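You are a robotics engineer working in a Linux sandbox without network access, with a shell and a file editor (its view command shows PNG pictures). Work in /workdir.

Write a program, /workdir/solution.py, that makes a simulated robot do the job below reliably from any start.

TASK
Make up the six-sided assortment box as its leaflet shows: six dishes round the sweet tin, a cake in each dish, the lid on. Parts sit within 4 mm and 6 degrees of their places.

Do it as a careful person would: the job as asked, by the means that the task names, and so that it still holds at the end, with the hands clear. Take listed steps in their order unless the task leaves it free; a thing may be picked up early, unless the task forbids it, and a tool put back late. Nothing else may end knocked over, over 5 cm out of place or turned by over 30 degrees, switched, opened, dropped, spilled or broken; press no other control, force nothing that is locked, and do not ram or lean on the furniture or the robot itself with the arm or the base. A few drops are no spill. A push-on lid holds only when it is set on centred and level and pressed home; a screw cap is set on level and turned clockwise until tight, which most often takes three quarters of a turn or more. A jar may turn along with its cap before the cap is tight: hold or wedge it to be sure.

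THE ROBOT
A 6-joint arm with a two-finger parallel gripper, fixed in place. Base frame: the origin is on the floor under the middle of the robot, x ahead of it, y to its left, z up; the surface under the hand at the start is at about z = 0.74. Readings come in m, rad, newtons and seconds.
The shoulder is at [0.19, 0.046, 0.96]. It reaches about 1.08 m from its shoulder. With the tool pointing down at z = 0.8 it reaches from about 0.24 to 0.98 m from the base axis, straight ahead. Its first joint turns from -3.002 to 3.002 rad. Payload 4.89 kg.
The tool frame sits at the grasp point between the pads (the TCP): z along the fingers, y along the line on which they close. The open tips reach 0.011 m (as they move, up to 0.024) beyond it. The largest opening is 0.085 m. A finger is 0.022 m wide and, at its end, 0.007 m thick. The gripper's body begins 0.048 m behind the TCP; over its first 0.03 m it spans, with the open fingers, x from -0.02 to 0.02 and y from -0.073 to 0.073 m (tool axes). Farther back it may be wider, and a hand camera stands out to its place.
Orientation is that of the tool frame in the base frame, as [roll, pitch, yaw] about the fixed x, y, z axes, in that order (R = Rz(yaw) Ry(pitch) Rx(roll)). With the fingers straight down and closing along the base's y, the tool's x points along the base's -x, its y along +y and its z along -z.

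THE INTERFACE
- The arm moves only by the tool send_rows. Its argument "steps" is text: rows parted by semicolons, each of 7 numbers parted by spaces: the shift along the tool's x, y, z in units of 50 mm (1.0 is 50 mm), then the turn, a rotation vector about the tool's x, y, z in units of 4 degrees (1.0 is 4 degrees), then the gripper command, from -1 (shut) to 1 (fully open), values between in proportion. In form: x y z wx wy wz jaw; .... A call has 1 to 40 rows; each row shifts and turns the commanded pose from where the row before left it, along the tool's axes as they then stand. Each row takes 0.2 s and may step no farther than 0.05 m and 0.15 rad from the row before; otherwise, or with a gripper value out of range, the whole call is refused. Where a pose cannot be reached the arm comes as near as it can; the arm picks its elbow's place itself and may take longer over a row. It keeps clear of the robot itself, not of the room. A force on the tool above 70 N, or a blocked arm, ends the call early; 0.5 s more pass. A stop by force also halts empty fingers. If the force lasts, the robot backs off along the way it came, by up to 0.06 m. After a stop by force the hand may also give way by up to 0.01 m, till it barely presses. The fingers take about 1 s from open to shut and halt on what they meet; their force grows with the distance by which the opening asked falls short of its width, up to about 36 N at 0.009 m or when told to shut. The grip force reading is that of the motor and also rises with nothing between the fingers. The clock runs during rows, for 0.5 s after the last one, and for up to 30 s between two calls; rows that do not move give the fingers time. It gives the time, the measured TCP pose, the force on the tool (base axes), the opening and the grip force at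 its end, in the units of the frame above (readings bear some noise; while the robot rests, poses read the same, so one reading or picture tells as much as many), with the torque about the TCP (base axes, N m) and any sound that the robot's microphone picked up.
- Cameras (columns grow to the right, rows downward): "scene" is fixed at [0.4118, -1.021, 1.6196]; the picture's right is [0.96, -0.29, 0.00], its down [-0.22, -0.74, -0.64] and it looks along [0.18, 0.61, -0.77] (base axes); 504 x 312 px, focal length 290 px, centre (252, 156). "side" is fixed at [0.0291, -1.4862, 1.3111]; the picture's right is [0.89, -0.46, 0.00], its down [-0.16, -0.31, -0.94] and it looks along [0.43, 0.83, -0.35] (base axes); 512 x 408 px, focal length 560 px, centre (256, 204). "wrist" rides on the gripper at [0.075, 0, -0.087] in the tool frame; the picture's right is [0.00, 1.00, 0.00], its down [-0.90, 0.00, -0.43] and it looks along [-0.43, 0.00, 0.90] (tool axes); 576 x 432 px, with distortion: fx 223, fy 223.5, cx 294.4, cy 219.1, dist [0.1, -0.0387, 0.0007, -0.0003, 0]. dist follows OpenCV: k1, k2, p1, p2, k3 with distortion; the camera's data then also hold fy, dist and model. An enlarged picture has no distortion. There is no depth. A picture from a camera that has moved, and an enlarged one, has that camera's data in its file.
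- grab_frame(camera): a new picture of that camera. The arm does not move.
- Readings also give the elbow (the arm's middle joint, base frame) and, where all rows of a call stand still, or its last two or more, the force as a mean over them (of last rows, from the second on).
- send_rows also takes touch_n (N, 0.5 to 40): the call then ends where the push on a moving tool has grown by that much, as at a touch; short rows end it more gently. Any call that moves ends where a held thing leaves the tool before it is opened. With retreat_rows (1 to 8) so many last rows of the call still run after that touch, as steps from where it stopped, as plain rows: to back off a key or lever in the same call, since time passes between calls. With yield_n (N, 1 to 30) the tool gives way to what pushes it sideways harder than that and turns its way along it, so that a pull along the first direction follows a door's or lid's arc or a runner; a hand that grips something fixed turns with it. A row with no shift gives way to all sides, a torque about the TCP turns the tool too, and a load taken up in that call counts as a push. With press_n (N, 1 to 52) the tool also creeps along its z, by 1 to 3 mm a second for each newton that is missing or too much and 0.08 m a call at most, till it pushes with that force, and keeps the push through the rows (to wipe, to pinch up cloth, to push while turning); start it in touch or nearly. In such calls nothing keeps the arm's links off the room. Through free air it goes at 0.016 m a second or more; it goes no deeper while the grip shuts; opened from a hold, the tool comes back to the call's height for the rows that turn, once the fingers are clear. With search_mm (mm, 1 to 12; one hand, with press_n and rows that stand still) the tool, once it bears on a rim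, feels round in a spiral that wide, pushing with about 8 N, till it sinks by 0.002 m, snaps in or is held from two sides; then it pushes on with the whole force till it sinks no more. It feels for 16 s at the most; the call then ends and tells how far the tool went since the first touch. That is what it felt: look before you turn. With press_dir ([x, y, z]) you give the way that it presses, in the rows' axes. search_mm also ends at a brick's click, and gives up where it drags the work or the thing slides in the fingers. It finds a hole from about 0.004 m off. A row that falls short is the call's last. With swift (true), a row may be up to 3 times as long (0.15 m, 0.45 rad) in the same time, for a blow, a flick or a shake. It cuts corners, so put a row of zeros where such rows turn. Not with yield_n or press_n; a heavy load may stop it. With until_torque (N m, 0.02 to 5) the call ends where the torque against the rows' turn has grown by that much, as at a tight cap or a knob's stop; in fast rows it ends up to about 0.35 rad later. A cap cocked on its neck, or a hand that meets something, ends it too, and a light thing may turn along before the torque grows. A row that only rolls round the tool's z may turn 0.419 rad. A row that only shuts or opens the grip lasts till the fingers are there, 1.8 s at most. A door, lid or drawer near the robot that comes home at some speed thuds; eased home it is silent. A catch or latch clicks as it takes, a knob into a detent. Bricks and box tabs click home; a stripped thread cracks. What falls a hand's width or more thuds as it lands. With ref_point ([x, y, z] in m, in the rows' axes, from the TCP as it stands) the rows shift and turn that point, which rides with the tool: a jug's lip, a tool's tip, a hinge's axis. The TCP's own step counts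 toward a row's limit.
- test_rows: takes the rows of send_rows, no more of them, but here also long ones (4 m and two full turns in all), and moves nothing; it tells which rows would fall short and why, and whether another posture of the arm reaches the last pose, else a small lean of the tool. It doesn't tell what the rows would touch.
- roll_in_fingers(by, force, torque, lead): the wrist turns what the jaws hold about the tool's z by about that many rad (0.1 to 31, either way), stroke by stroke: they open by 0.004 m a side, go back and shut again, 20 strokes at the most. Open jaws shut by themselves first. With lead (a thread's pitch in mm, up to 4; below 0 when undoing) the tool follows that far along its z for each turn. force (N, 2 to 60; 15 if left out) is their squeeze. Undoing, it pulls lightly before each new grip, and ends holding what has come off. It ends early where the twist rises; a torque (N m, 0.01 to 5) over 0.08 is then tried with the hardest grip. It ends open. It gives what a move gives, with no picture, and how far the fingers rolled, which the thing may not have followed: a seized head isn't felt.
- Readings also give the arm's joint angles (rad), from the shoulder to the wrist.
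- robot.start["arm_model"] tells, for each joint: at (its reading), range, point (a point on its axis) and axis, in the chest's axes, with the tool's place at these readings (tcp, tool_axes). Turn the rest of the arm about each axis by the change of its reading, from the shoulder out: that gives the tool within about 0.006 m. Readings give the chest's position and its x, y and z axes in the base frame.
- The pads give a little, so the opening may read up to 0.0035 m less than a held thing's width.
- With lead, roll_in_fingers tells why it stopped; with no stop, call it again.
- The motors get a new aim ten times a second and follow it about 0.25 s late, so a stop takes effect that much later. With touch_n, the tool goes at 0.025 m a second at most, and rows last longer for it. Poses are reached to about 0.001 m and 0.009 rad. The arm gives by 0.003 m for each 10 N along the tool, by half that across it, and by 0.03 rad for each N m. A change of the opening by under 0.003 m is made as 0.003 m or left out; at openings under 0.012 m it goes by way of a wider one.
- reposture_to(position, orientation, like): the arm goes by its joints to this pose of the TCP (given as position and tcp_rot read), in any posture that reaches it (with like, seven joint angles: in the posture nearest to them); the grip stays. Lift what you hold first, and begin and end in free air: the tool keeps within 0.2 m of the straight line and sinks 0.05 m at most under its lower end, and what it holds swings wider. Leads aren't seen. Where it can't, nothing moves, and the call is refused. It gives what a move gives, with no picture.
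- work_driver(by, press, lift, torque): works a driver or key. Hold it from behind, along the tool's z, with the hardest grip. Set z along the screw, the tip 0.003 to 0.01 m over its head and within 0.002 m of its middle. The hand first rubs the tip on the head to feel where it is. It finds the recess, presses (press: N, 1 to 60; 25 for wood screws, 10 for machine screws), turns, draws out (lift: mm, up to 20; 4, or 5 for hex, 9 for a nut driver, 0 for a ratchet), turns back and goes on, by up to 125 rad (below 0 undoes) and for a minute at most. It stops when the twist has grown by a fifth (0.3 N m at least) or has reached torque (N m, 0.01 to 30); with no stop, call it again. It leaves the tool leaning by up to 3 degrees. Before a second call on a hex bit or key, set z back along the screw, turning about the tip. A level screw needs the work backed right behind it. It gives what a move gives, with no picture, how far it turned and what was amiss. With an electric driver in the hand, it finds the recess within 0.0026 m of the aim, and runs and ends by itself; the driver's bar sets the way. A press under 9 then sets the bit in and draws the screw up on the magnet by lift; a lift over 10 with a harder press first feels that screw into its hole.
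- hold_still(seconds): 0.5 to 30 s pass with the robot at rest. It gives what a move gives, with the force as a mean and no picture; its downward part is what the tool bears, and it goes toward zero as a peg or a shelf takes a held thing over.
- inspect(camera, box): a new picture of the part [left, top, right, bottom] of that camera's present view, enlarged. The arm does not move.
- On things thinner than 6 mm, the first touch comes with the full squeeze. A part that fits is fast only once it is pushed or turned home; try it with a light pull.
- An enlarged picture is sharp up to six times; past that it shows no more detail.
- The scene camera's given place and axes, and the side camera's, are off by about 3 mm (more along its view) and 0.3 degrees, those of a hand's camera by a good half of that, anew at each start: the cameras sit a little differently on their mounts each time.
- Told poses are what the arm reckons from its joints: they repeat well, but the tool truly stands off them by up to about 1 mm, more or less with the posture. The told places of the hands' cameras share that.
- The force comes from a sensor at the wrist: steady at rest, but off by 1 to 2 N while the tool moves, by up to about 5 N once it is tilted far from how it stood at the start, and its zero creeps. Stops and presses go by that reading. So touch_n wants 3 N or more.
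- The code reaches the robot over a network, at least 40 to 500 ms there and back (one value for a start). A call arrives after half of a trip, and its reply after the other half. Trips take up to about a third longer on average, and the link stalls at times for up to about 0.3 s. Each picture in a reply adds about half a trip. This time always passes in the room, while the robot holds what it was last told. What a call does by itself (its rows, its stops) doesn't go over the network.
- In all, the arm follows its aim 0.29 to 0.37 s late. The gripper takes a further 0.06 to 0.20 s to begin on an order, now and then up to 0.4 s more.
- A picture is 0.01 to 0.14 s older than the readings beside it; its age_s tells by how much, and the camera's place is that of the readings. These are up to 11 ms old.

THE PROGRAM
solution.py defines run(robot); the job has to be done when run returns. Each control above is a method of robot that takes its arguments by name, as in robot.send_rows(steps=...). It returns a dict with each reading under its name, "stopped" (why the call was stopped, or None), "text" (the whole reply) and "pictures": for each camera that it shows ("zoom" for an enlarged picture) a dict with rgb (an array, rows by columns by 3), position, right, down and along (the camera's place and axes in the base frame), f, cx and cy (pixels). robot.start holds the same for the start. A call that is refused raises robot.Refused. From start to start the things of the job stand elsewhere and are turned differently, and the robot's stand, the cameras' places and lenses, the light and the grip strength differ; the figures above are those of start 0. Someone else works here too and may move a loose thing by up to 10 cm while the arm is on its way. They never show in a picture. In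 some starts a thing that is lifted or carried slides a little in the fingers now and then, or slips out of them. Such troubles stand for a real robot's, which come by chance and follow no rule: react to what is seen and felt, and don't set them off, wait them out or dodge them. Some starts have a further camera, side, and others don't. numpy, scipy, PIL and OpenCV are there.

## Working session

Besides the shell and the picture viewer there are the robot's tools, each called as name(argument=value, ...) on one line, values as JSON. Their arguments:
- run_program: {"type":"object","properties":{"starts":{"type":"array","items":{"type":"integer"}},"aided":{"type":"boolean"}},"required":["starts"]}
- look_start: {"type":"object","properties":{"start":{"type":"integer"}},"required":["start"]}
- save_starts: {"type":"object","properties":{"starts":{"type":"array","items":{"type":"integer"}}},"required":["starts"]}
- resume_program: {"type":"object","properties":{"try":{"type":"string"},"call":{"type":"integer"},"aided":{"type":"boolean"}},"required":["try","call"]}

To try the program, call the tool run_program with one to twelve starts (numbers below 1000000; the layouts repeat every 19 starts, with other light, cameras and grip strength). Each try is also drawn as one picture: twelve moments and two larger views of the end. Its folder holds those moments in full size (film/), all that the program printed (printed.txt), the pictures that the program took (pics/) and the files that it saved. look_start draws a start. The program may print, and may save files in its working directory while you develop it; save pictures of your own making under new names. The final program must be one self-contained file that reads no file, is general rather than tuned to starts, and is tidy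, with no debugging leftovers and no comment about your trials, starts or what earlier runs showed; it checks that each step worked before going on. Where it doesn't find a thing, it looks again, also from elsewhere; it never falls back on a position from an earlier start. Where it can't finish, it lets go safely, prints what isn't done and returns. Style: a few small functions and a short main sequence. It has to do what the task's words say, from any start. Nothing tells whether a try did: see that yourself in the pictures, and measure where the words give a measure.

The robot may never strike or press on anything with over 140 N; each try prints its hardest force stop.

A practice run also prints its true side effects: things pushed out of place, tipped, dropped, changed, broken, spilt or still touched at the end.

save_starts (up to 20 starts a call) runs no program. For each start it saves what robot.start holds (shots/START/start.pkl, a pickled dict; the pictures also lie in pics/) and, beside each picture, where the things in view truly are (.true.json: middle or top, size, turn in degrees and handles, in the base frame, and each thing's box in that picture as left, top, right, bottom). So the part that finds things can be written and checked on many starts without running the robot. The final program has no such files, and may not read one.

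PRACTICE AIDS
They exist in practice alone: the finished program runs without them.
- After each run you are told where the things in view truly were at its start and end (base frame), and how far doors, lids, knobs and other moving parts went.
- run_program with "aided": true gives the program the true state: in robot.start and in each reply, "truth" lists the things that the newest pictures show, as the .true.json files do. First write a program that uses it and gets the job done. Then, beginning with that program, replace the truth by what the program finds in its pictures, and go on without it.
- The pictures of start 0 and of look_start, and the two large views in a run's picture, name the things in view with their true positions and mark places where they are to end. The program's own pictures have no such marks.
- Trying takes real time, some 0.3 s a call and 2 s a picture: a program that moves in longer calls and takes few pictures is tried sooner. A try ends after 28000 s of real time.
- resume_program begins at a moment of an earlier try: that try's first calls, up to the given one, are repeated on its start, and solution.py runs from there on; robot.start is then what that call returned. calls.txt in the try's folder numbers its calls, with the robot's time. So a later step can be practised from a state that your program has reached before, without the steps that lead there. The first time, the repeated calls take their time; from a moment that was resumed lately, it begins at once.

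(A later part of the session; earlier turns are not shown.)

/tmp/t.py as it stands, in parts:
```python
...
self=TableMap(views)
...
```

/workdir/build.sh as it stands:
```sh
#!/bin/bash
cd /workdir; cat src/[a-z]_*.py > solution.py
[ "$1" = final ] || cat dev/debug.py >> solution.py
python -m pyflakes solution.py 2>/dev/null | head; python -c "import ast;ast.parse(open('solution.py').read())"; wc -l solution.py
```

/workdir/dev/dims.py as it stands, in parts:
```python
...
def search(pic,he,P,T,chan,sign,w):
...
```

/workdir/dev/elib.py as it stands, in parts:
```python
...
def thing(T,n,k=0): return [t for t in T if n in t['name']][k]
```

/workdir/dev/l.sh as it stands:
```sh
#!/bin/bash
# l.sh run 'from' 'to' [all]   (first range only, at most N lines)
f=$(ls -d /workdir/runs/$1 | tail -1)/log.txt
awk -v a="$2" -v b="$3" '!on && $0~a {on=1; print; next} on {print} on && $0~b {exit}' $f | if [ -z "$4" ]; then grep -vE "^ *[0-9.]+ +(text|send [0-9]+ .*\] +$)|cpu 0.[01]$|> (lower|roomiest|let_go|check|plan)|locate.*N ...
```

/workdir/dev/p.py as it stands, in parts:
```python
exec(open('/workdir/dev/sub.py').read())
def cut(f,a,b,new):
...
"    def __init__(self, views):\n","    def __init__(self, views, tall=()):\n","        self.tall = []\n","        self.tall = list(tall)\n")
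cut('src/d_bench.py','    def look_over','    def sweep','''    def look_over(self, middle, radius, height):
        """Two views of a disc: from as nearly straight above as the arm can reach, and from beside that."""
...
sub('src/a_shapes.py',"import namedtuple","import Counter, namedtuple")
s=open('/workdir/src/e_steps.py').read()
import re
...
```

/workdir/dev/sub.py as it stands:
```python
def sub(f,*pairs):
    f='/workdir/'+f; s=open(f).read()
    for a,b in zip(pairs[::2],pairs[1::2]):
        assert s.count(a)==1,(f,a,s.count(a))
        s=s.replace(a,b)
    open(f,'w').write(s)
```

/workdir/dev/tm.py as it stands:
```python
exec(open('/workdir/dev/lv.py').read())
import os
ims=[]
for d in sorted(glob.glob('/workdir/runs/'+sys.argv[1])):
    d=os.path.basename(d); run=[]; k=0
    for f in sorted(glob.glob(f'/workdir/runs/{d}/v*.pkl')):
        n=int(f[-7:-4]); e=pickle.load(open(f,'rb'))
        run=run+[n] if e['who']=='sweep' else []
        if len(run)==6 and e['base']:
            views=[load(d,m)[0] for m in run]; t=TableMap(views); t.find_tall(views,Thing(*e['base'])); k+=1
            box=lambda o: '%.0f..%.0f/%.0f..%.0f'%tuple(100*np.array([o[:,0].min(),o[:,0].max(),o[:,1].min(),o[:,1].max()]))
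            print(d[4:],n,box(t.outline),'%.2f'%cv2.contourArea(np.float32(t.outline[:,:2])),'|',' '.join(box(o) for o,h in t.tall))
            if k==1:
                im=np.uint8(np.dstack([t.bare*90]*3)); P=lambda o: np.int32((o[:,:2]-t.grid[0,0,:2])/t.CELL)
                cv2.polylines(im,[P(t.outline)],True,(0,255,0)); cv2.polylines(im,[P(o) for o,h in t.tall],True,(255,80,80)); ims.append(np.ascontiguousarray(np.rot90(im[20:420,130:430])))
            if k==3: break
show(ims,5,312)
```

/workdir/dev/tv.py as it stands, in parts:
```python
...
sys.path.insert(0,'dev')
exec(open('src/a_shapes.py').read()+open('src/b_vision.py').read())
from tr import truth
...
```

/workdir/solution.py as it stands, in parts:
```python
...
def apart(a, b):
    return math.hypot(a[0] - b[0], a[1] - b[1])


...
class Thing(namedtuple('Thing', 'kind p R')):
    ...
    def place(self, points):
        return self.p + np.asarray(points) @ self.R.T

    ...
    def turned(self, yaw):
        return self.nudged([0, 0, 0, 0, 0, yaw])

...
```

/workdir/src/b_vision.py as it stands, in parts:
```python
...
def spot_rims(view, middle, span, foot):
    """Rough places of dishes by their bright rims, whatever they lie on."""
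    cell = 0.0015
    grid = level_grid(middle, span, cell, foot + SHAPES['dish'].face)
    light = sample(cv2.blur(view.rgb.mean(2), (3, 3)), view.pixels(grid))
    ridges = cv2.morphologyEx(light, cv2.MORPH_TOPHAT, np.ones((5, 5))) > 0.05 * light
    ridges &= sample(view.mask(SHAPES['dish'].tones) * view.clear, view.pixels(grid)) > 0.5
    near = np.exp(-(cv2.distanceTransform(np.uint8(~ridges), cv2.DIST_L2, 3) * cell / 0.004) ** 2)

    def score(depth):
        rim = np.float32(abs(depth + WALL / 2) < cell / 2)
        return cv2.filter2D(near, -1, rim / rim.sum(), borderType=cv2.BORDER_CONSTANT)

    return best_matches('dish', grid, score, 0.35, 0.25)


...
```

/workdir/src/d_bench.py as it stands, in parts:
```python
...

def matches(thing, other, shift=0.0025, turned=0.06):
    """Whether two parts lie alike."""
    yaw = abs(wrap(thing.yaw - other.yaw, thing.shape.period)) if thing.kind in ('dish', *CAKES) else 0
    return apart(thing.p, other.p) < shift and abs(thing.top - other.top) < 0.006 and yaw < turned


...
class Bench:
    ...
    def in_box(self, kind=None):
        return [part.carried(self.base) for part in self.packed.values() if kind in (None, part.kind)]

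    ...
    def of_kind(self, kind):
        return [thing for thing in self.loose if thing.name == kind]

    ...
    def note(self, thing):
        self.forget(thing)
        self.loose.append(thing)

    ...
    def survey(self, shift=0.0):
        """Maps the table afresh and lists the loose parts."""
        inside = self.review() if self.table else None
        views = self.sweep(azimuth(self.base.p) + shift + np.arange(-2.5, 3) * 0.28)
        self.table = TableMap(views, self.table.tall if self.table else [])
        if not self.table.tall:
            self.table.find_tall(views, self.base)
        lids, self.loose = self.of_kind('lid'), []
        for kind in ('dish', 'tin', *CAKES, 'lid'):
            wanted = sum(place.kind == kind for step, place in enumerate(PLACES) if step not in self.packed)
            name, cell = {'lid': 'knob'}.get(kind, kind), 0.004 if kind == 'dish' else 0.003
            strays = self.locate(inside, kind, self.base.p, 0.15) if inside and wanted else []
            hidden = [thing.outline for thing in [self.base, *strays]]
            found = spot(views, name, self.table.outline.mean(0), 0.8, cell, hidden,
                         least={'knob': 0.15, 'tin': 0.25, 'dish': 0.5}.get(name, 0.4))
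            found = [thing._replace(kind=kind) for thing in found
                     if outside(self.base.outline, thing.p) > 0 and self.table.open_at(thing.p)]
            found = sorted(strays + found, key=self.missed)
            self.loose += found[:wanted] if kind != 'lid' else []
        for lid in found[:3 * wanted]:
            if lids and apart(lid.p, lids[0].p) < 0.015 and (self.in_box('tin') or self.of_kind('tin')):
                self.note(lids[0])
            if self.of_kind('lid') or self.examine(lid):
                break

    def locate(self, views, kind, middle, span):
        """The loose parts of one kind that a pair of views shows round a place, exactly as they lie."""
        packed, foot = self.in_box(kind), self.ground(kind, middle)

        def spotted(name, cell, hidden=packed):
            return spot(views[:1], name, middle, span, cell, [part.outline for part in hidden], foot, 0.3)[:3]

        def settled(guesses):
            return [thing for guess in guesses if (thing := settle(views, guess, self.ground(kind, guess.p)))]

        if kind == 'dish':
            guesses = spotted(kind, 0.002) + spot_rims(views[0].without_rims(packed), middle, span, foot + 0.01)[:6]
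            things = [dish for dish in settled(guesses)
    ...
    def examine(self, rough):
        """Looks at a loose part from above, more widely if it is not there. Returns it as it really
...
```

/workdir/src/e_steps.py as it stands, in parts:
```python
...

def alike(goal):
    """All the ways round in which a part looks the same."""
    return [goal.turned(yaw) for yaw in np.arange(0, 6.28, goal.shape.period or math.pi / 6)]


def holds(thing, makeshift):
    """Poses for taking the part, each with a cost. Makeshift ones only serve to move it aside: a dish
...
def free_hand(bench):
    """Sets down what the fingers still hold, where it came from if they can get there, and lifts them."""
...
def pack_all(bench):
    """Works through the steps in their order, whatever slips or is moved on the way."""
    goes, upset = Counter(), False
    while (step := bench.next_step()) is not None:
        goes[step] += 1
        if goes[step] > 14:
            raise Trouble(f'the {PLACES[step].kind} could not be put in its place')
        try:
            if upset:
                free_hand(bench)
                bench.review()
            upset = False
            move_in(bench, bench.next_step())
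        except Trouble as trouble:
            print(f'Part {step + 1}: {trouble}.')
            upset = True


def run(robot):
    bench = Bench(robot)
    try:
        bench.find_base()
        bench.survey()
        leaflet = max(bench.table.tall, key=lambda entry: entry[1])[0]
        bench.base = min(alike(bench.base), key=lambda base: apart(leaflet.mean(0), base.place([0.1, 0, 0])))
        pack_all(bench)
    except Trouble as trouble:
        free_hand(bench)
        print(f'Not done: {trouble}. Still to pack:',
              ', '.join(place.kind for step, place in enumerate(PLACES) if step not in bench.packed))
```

```bash
cd /workdir && cat > dev/cg.py <<'EOF'
import re,glob,sys,math
rows=[]
for pat in sys.argv[1:]:
  for f in sorted(glob.glob(f'/workdir/runs/{pat}/log.txt')):
    L=open(f).read().split('\n')
    for i,l in enumerate(L):
        m=re.search(r'> pick_up (lotus|mung|taro)\(\S+ \S+ z(\S+) y(\S+) t(\S+)\) \[.* h(\S+) l(\S+)',l)
        if not m: continue
        gaps=[];out='?'
        for k in L[i+1:i+80]:
            g=re.search(r'send (\d+) .*gap (41|40|39)/(\S+) F(\S+)',k)
            if g: gaps.append((g[2],float(g[3]),float(g[4]),'left' in k,g[1]))
            if 'DROP' in k or 'TIP' in k: out='forced';break
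            if '> let_go' in k: out='ok';break
            if re.search(r'! (pick_up|seat)',k): out=k.split('!')[1][:60]; break
        if gaps and out!='forced' and 'not go down' not in out: rows.append((f.split('/')[-2],m[1],round((math.degrees(float(m[5]))-float(m[3]))%30),float(m[4]),float(m[6]),gaps[0][0],[g[1] for g in gaps[:4]],[g[2] for g in gaps[:4]],out))
print(len(rows))
for r in rows:
    if r[-1]!='ok': print(*r)
import collections
c=collections.Counter((r[5],r[6][min(1,len(r[6])-1)],r[-1]=='ok') for r in rows); print(sorted(c.items()))
c=collections.Counter((r[2]//5*5,r[-1]=='ok') for r in rows); print(sorted(c.items()))
EOF
python dev/cg.py '03[234]*' '02[34]*'
```

```text
197
032_start28 taro 26 0.0 -0.0 40 [42.8, 40.4, 40.4, 40.4] [0.8, 1.3, 1.0, 0.4]  seat the move was stopped: stopped in row 25: the held thin
033_start22 mung 17 0.0 -0.0 41 [41.0, 41.0, 41.0] [0.1, 0.1, 0.0]  pick_up the mung is not in the fingers
033_start29 lotus 22 0.0 -0.0 40 [40.0, 40.0, 40.0] [2.0, 1.9, 1.9]  pick_up the move was stopped: stopped in row 5: the held th
033_start29 lotus 21 0.0 -0.0 39 [39.6, 39.6, 39.6, 39.6] [1.9, 1.9, 1.9, 1.8]  seat the move was stopped: stopped in row 8: the held thing
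033_start35 mung 4 0.0 -0.72 40 [40.6, 40.3, 40.3, 40.3] [1.4, 1.3, 0.5, 0.1] ?
034_start23 mung 15 0.0 -0.0 41 [41.1, 41.1, 40.8] [1.2, 1.5, 0.0]  pick_up the move was stopped: stopped in row 5: the held th
034_start23 mung 15 0.0 -0.0 41 [41.5, 41.5, 41.5] [0.3, 0.2, 0.0]  pick_up the mung is not in the fingers
034_start24 lotus 23 0.0 -0.0 41 [41.6, 41.6, 41.6, 41.2] [0.8, 1.1, 0.8, 0.1]  seat the move was stopped: stopped in row 12: the held thin
034_start24 lotus 21 0.0 -0.0 41 [50.8, 41.6, 41.6, 41.6] [0.0, 0.9, 0.8, 1.0]  seat the lotus is not in the fingers
034_start24 lotus 10 26.0 -0.09 41 [41.6, 41.6, 41.2] [1.1, 0.5, 0.2]  pick_up the lotus is not in the fingers
034_start25 mung 15 0.0 -0.0 41 [41.2, 41.2, 40.3] [1.7, 1.3, 0.1]  pick_up the move was stopped: stopped in row 4: the held th
034_start25 mung 13 0.0 -0.0 41 [40.9, 40.9, 40.9] [1.8, 1.8, 1.0]  pick_up the move was stopped: stopped in row 4: the held th
034_start25 mung 14 0.0 -0.0 40 [40.9, 40.9, 40.3] [2.0, 0.9, 1.3]  pick_up the move was stopped: stopped in row 3: the held th
034_start25 mung 12 0.0 -0.0 40 [40.0, 40.0, 39.1] [1.4, 1.2, 0.1]  pick_up the move was stopped: stopped in row 5: the held th
023_start25 taro 4 0.0 -0.0 41 [41.5, 41.5, 41.2] [1.4, 0.6, 0.0]  pick_up the move was stopped: stopped in row 5: the held th
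023_start34 taro 23 0.0 -0.0 41 [41.8, 41.8, 41.8, 41.0] [1.0, 1.3, 0.5, 0.2]  seat the move was stopped: stopped in row 19: the held thin
[(('39', 38.8, True), 1), (('39', 39.2, True), 1), (('39', 39.6, False), 1), (('39', 40.0, True), 1), (('40', 38.8, True), 1), (('40', 39.6, True), 2), (('40', 40.0, False), 2), (('40', 40.0, True), 1), (('40', 40.3, False), 1), (('40', 40.3, True), 4), (('40', 40.4, False), 1), (('40', 40.4, True), 4), (('40', 40.6, True), 1), (('40', 40.7, True), 1), (('40', 40.8, True), 3), (('40', 40.9, False), 1), (('40', 40.9, True), 2), (('40', 44.4, True), 1), (('40', 48.3, True), 1), (('41', 35.6, True), 1), (('41', 39.4, True), 1), (('41', 39.6, True), 5), (('41', 39.7, True), 3), (('41', 40.0, True), 9), (('41', 40.3, True), 4), (('41', 40.4, True), 2), (('41', 40.7, True), 1), (('41', 40.8, True), 3), (('41', 40.9, False), 1), (('41', 41.0, False), 1), (('41', 41.0, True), 7), (('41', 41.1, False), 1), (('41', 41.1, True), 2), (('41', 41.2, False), 1), (('41', 41.2, True), 33), (('41', 41.3, True), 8), (('41', 41.4, True), 11), (('41', 41.5, False), 2), (('41', 41.5, True), 15), (('41', 41.6, False), 3), (('41', 41.6, True), 31), (('41', 41.8, False), 1), (('41', 41.8, True), 12), (('41', 41.9, True), 3), (('41', 42.0, True), 4), (('41', 42.1, True), 1), (('41', 42.2, True), 1)]
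[((0, False), 2), ((0, True), 19), ((5, True), 36), ((10, False), 4), ((10, True), 31), ((15, False), 4), ((15, True), 38), ((20, False), 5), ((20, True), 28), ((25, False), 1), ((25, True), 28), ((30, True), 1)]
Cake grip: asked 41 mm (F~1 N) holds fine and has only tiny flicker, no dents (32 cycles); force reading then useless for presence -> use picture.
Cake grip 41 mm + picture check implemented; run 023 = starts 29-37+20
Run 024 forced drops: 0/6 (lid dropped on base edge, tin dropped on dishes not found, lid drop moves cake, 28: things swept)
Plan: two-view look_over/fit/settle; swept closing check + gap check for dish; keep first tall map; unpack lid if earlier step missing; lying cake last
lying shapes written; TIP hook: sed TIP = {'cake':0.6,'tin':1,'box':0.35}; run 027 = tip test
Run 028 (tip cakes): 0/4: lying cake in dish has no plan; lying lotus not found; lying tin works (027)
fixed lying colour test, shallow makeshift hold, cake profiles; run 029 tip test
```

```bash
cd /workdir && N=400 W=330 dev/l.sh '034_start25' '> move_in 8' '> move_in 9' all | grep -E "gap (41|40|39)|< examine|! pick|> lower|> free" | sed 's/err.* f \[/f [/; s/STOP stopped in row/S/; s/: the held thing left the tool;/ left/; s/: the force.*/ touch/' | cut -c1-110 | head -60
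```

```text
 490.9 < examine mung(539.7 -463.2 z3.0 y45.0 t0.0) cpu 0.6
 500.1 send 1 [540 -463 z43.3 h-1.57 l0.00 r0.00] gap 41/41.2 F1.7 f [0.4 0.1 0.9] 
 501.3 send 1 [540 -463 z43.3 h-1.57 l0.00 r0.00] gap 41/41.2 F1.3 f [ 0.5 -0.3 0.9] 
 502.7 send 5 [540 -463 z85.4 h-1.57 l0.00 r0.00] gap 41/40.3 F0.1 f [0.2 0.3 0. ] S 4 left  
 502.7 ! pick_up the move was stopped: stopped in row 4 left 
 502.7 > free_hand
 503.9 send 1 [540 -462 z73.8 h-1.57 l-0.00 r0.00] gap 41/40.3 F0.1 f [0.1 0.3 0.1] 
 505.1 send 1 [540 -462 z73.8 h-1.57 l-0.00 r0.00] gap 41/40.3 F0.1 f [ 0.2 0.3 -0.2] 
 507.8 send 4 [540 -462 z123.8 h-1.57 l-0.00 r0.00] gap 41/40.3 F0.0 f [ 0.4 -0.7 -0.2] 
 520.9 < examine mung(539.0 -462.5 z3.4 y47.0 t0.0) cpu 0.9
 529.5 send 1 [539 -463 z43.9 h-1.57 l0.00 r0.00] gap 41/40.9 F1.8 f [0.3 0.4 0.8] 
 530.6 send 1 [539 -463 z43.9 h-1.57 l0.00 r0.00] gap 41/40.9 F1.8 f [0.7 0.4 0.7] 
 532.1 send 5 [539 -463 z85.4 h-1.57 l0.00 r0.00] gap 41/40.9 F1.0 f [ 0.9 -0.3 -0.7] S 4 left  
 532.1 ! pick_up the move was stopped: stopped in row 4 left 
 532.1 > free_hand
 533.3 send 1 [539 -463 z76.8 h-1.57 l0.00 r-0.00] gap 41/40.3 F0.0 f [ 0.8 0. -0.3] 
 534.5 send 1 [539 -463 z76.8 h-1.57 l0.00 r-0.00] gap 41/40.3 F0.0 f [ 0.8 -0.2 -0.2] 
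 537.2 send 4 [539 -463 z126.8 h-1.57 l0.00 r-0.00] gap 41/40.3 F0.1 f [ 0.4 -0.3 -0.1] 
 550.4 < examine mung(534.5 -464.3 z0.0 y46.0 t0.0) cpu 1.0
 559.1 send 1 [534 -464 z42.8 h-1.57 l0.00 r0.00] gap 40/40.9 F2.0 f [ 0.6 -0.2 1.2] 
 560.2 send 1 [534 -464 z42.8 h-1.57 l0.00 r0.00] gap 40/40.9 F0.9 f [0.6 0. 1.4] 
 561.6 send 5 [534 -464 z85.4 h-1.57 l0.00 r0.00] gap 40/40.3 F1.3 f [ 1. -0.3 -0.5] S 3 left  
 561.6 ! pick_up the move was stopped: stopped in row 3 left 
 561.6 > free_hand
 562.8 send 1 [534 -464 z70.3 h-1.57 l0.01 r0.00] gap 40/40.3 F1.1 f [ 0.8 -0.1 -0.4] 
 563.9 send 1 [534 -464 z70.3 h-1.57 l0.01 r0.00] gap 40/40.3 F0.2 f [ 1.1 -0.2 -0.5] 
 566.1 send 4 [534 -465 z72.8 h-1.57 l0.01 r0.00] gap 40/40.3 F0.7 f [ 0.2 0.2 -0.3] 
 566.1 > lower mung(534.2 -464.5 z2.4 y46.0 t0.0)
 570.0 send 12 [534 -465 z42.8 h-1.57 l0.01 r0.00] gap 40/40.9 F1.8 f [0.2 0.1 1.9] T 
 587.4 < examine mung(535.1 -463.6 z0.0 y48.0 t0.0) cpu 0.9
 595.9 send 1 [535 -464 z43.2 h-1.57 l0.00 r0.00] gap 40/40.0 F1.4 f [ 0.4 -0.5 0.5] 
 597.0 send 1 [535 -464 z43.2 h-1.57 l0.00 r0.00] gap 40/40.0 F1.2 f [ 0.4 -0.6 0.7] 
 598.8 send 5 [535 -464 z85.4 h-1.57 l0.00 r0.00] gap 40/39.1 F0.1 f [ 0.4 0.3 -0.2] S 5 left  
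 598.8 ! pick_up the move was stopped: stopped in row 5 left 
 598.8 > free_hand
 599.9 send 1 [535 -464 z85.6 h-1.57 l0.00 r-0.00] gap 40/39.1 F0.0 f [ 0.5 0.2 -0.1] 
 601.1 send 1 [535 -464 z85.6 h-1.57 l0.00 r-0.00] gap 40/39.1 F0.0 f [ 0.2 0. -0.2] 
 603.8 send 4 [535 -464 z135.6 h-1.57 l0.00 r-0.00] gap 40/39.1 F0.0 f [ 0.3 0.2 -0.5] 
 616.9 < examine mung(536.0 -463.2 z0.0 y49.0 t0.0) cpu 0.8
 625.7 send 1 [536 -463 z42.9 h-1.57 l0.00 r0.00] gap 39/39.7 F0.1 f [ 0.5 -0.5 0.8] S 1 left  
 626.9 send 1 [535 -464 z42.6 h-1.57 l-0.00 r0.00] gap 39/40.0 F1.1 f [ 0.4 -0.4 0.6] 
 628.9 send 5 [536 -463 z85.4 h-1.57 l0.00 r0.00] gap 39/40.0 F0.5 f [ 0.7 -0.2 -0.7] 
 633.4 send 15 [805 -262 z78.1 h-1.34 l0.00 r0.00] gap 39/40.0 F0.4 f [ 0.1 -0.2 0.3] 
 635.2 send 2 [805 -263 z76.1 h-1.34 l0.00 r0.00] gap 39/40.0 F1.1 f [0.4 0.1 0. ] 
 635.2 > lower mung(805.5 -262.0 z8.0 y61.9 t0.0) 0.005
 638.9 send 11 [805 -263 z48.1 h-1.34 l0.00 r0.00] gap 39/42.5 F1.4 f [ 0.9 -0.4 0.7] T S 11 touch
```

```bash
cd /workdir && cat >> dev/cg.py <<'EOF'
import numpy as np
ok=[r for r in rows if r[5]=='41' and len(r[7])>2 and r[3]==0 and 40<r[6][1]<42.5]
for b in range(0,30,5):
    s=[r for r in ok if b<=r[2]<b+5]; print(b,len(s),np.round(np.mean([[r[6][1],r[7][1],r[7][2]] for r in s],0),2))
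for k in ('lotus','mung','taro'):
    s=[r for r in ok if r[1]==k]; print(k,len(s),np.round(np.mean([[r[6][1],r[7][1],r[7][2]] for r in s],0),2))
print(np.histogram([r[7][2] for r in ok if r[-1]=='ok'],np.arange(0,2.3,.2))[0])
EOF
python dev/cg.py '03[234]*' '02[34]*' | tail -10
```

```text
0 16 [41.36  0.86  0.79]
5 29 [41.39  0.96  0.87]
10 20 [41.13  1.08  0.73]
15 33 [41.44  0.83  0.68]
20 20 [41.54  0.81  0.72]
25 20 [41.32  0.86  0.89]
lotus 43 [41.32  1.12  0.83]
mung 48 [41.39  0.77  0.71]
taro 48 [41.41  0.82  0.79]
[ 3  4 37 12 29 33  8  2  2  0  0]
```

```bash
cd /workdir && cat > /tmp/e.py <<'EOF'
exec(open('dev/sub.py').read())
sub('src/b_vision.py',
'''    near = np.exp(-(cv2.distanceTransform(np.uint8(~ridges), cv2.DIST_L2, 3) * cell / 0.004) ** 2)
''','''    near = np.exp(-(cv2.distanceTransform(np.uint8(~ridges), cv2.DIST_L2, 3).clip(0, 20) * cell / 0.004) ** 2)
''')
sub('src/d_bench.py',
'''            found = sorted(strays + found, key=self.missed)
            self.loose += found[:wanted] if kind != 'lid' else []
        for lid in found[:3 * wanted]:
            if lids and apart(lid.p, lids[0].p) < 0.015 and (self.in_box('tin') or self.of_kind('tin')):
                self.note(lids[0])
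            if self.of_kind('lid') or self.examine(lid):
                break
''','''            found = sorted(strays + found, key=self.missed)
            if kind == 'lid':
                self.confirm_lid(found[:3 * wanted], lids)
            else:
                self.loose += found[:wanted]

    def confirm_lid(self, guesses, known):
        """The clear lid, and a tin under it, show only from close by. One that has not moved needs no new look."""
        for lid in guesses:
            if known and apart(lid.p, known[0].p) < 0.015 and (self.in_box('tin') or self.of_kind('tin')):
                self.note(known[0])
            if self.of_kind('lid') or self.examine(lid):
                return

    def face_leaflet(self):
        """Counts the base's sides from the one that faces the leaflet, the tallest thing on the table."""
        if self.table.tall:
            leaflet = max(self.table.tall, key=lambda entry: entry[1])[0].mean(0)
            self.base = min(alike(self.base), key=lambda base: apart(leaflet, base.place([0.1, 0, 0])))
''',
'''def matches(thing, other''','''def alike(thing):
    """All the ways round in which a part looks the same."""
    return [thing.turned(yaw) for yaw in np.arange(0, 6.28, thing.shape.period or math.pi / 6)]


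def matches(thing, other''')
sub('src/e_steps.py',
'''def alike(goal):
    """All the ways round in which a part looks the same."""
    return [goal.turned(yaw) for yaw in np.arange(0, 6.28, goal.shape.period or math.pi / 6)]


''','',
'''        leaflet = max(bench.table.tall, key=lambda entry: entry[1])[0]
        bench.base = min(alike(bench.base), key=lambda base: apart(leaflet.mean(0), base.place([0.1, 0, 0])))
''','''        bench.face_leaflet()
''',
'''    except Trouble as trouble:
        free_hand(bench)
        print(f'Not''','''    except Trouble as trouble:
        with contextlib.suppress(Trouble):
            free_hand(bench)
        print(f'Not''')
EOF
python /tmp/e.py; awk 'length>120 {print FILENAME":"FNR": "length}' src/*.py; python dev/tm.py '034*' | awk '$2==12' | cut -c1-120; ./build.sh final; grep -nE "truth|pickle|open\(|import os" solution.py; find runs/033* -maxdepth 1 \( -name 'v[0-9][0-9][0-9].pkl' -o -name 'd[0-9][0-9][0-9].jpg' \) -delete; rm -rf dev/bak3; cp -r src dev/bak3
```

```text
start23 12 28..117/-70..60 1.14 | 62..105/-75..-55 58..104/45..65 96..123/-26..17
start24 12 24..112/-55..75 1.14 | 55..98/-60..-40 55..99/60..80 92..117/-12..34
start25 12 23..112/-94..34 1.14 | 56..103/-100..-78 51..97/20..40 92..117/-56..-8
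start29 12 23..112/-60..69 1.14 | 56..99/-65..-45 54..99/55..75 90..117/-9..38
start30 12 23..112/-104..25 1.13 | 52..102/-110..-89 51..97/10..30 92..117/-68..-19
start31 12 24..112/-69..69 1.18 | 51..101/-69..-45 54..99/55..75 92..117/-17..28
start32 12 23..112/-55..75 1.14 | 54..99/-60..-40 55..99/60..80 92..117/-11..34
start33 12 23..112/-65..64 1.14 | 56..100/-70..-50 53..97/50..69 92..117/-22..25
start34 12 28..117/-81..69 1.24 | 62..108/-69..-45 60..104/55..75 96..123/-17..29
start36 12 23..112/-107..55 1.27 | 56..84/-110..-91 56..104/-85..-60 53..99/40..60 92..117/-35..14
1361 solution.py
```

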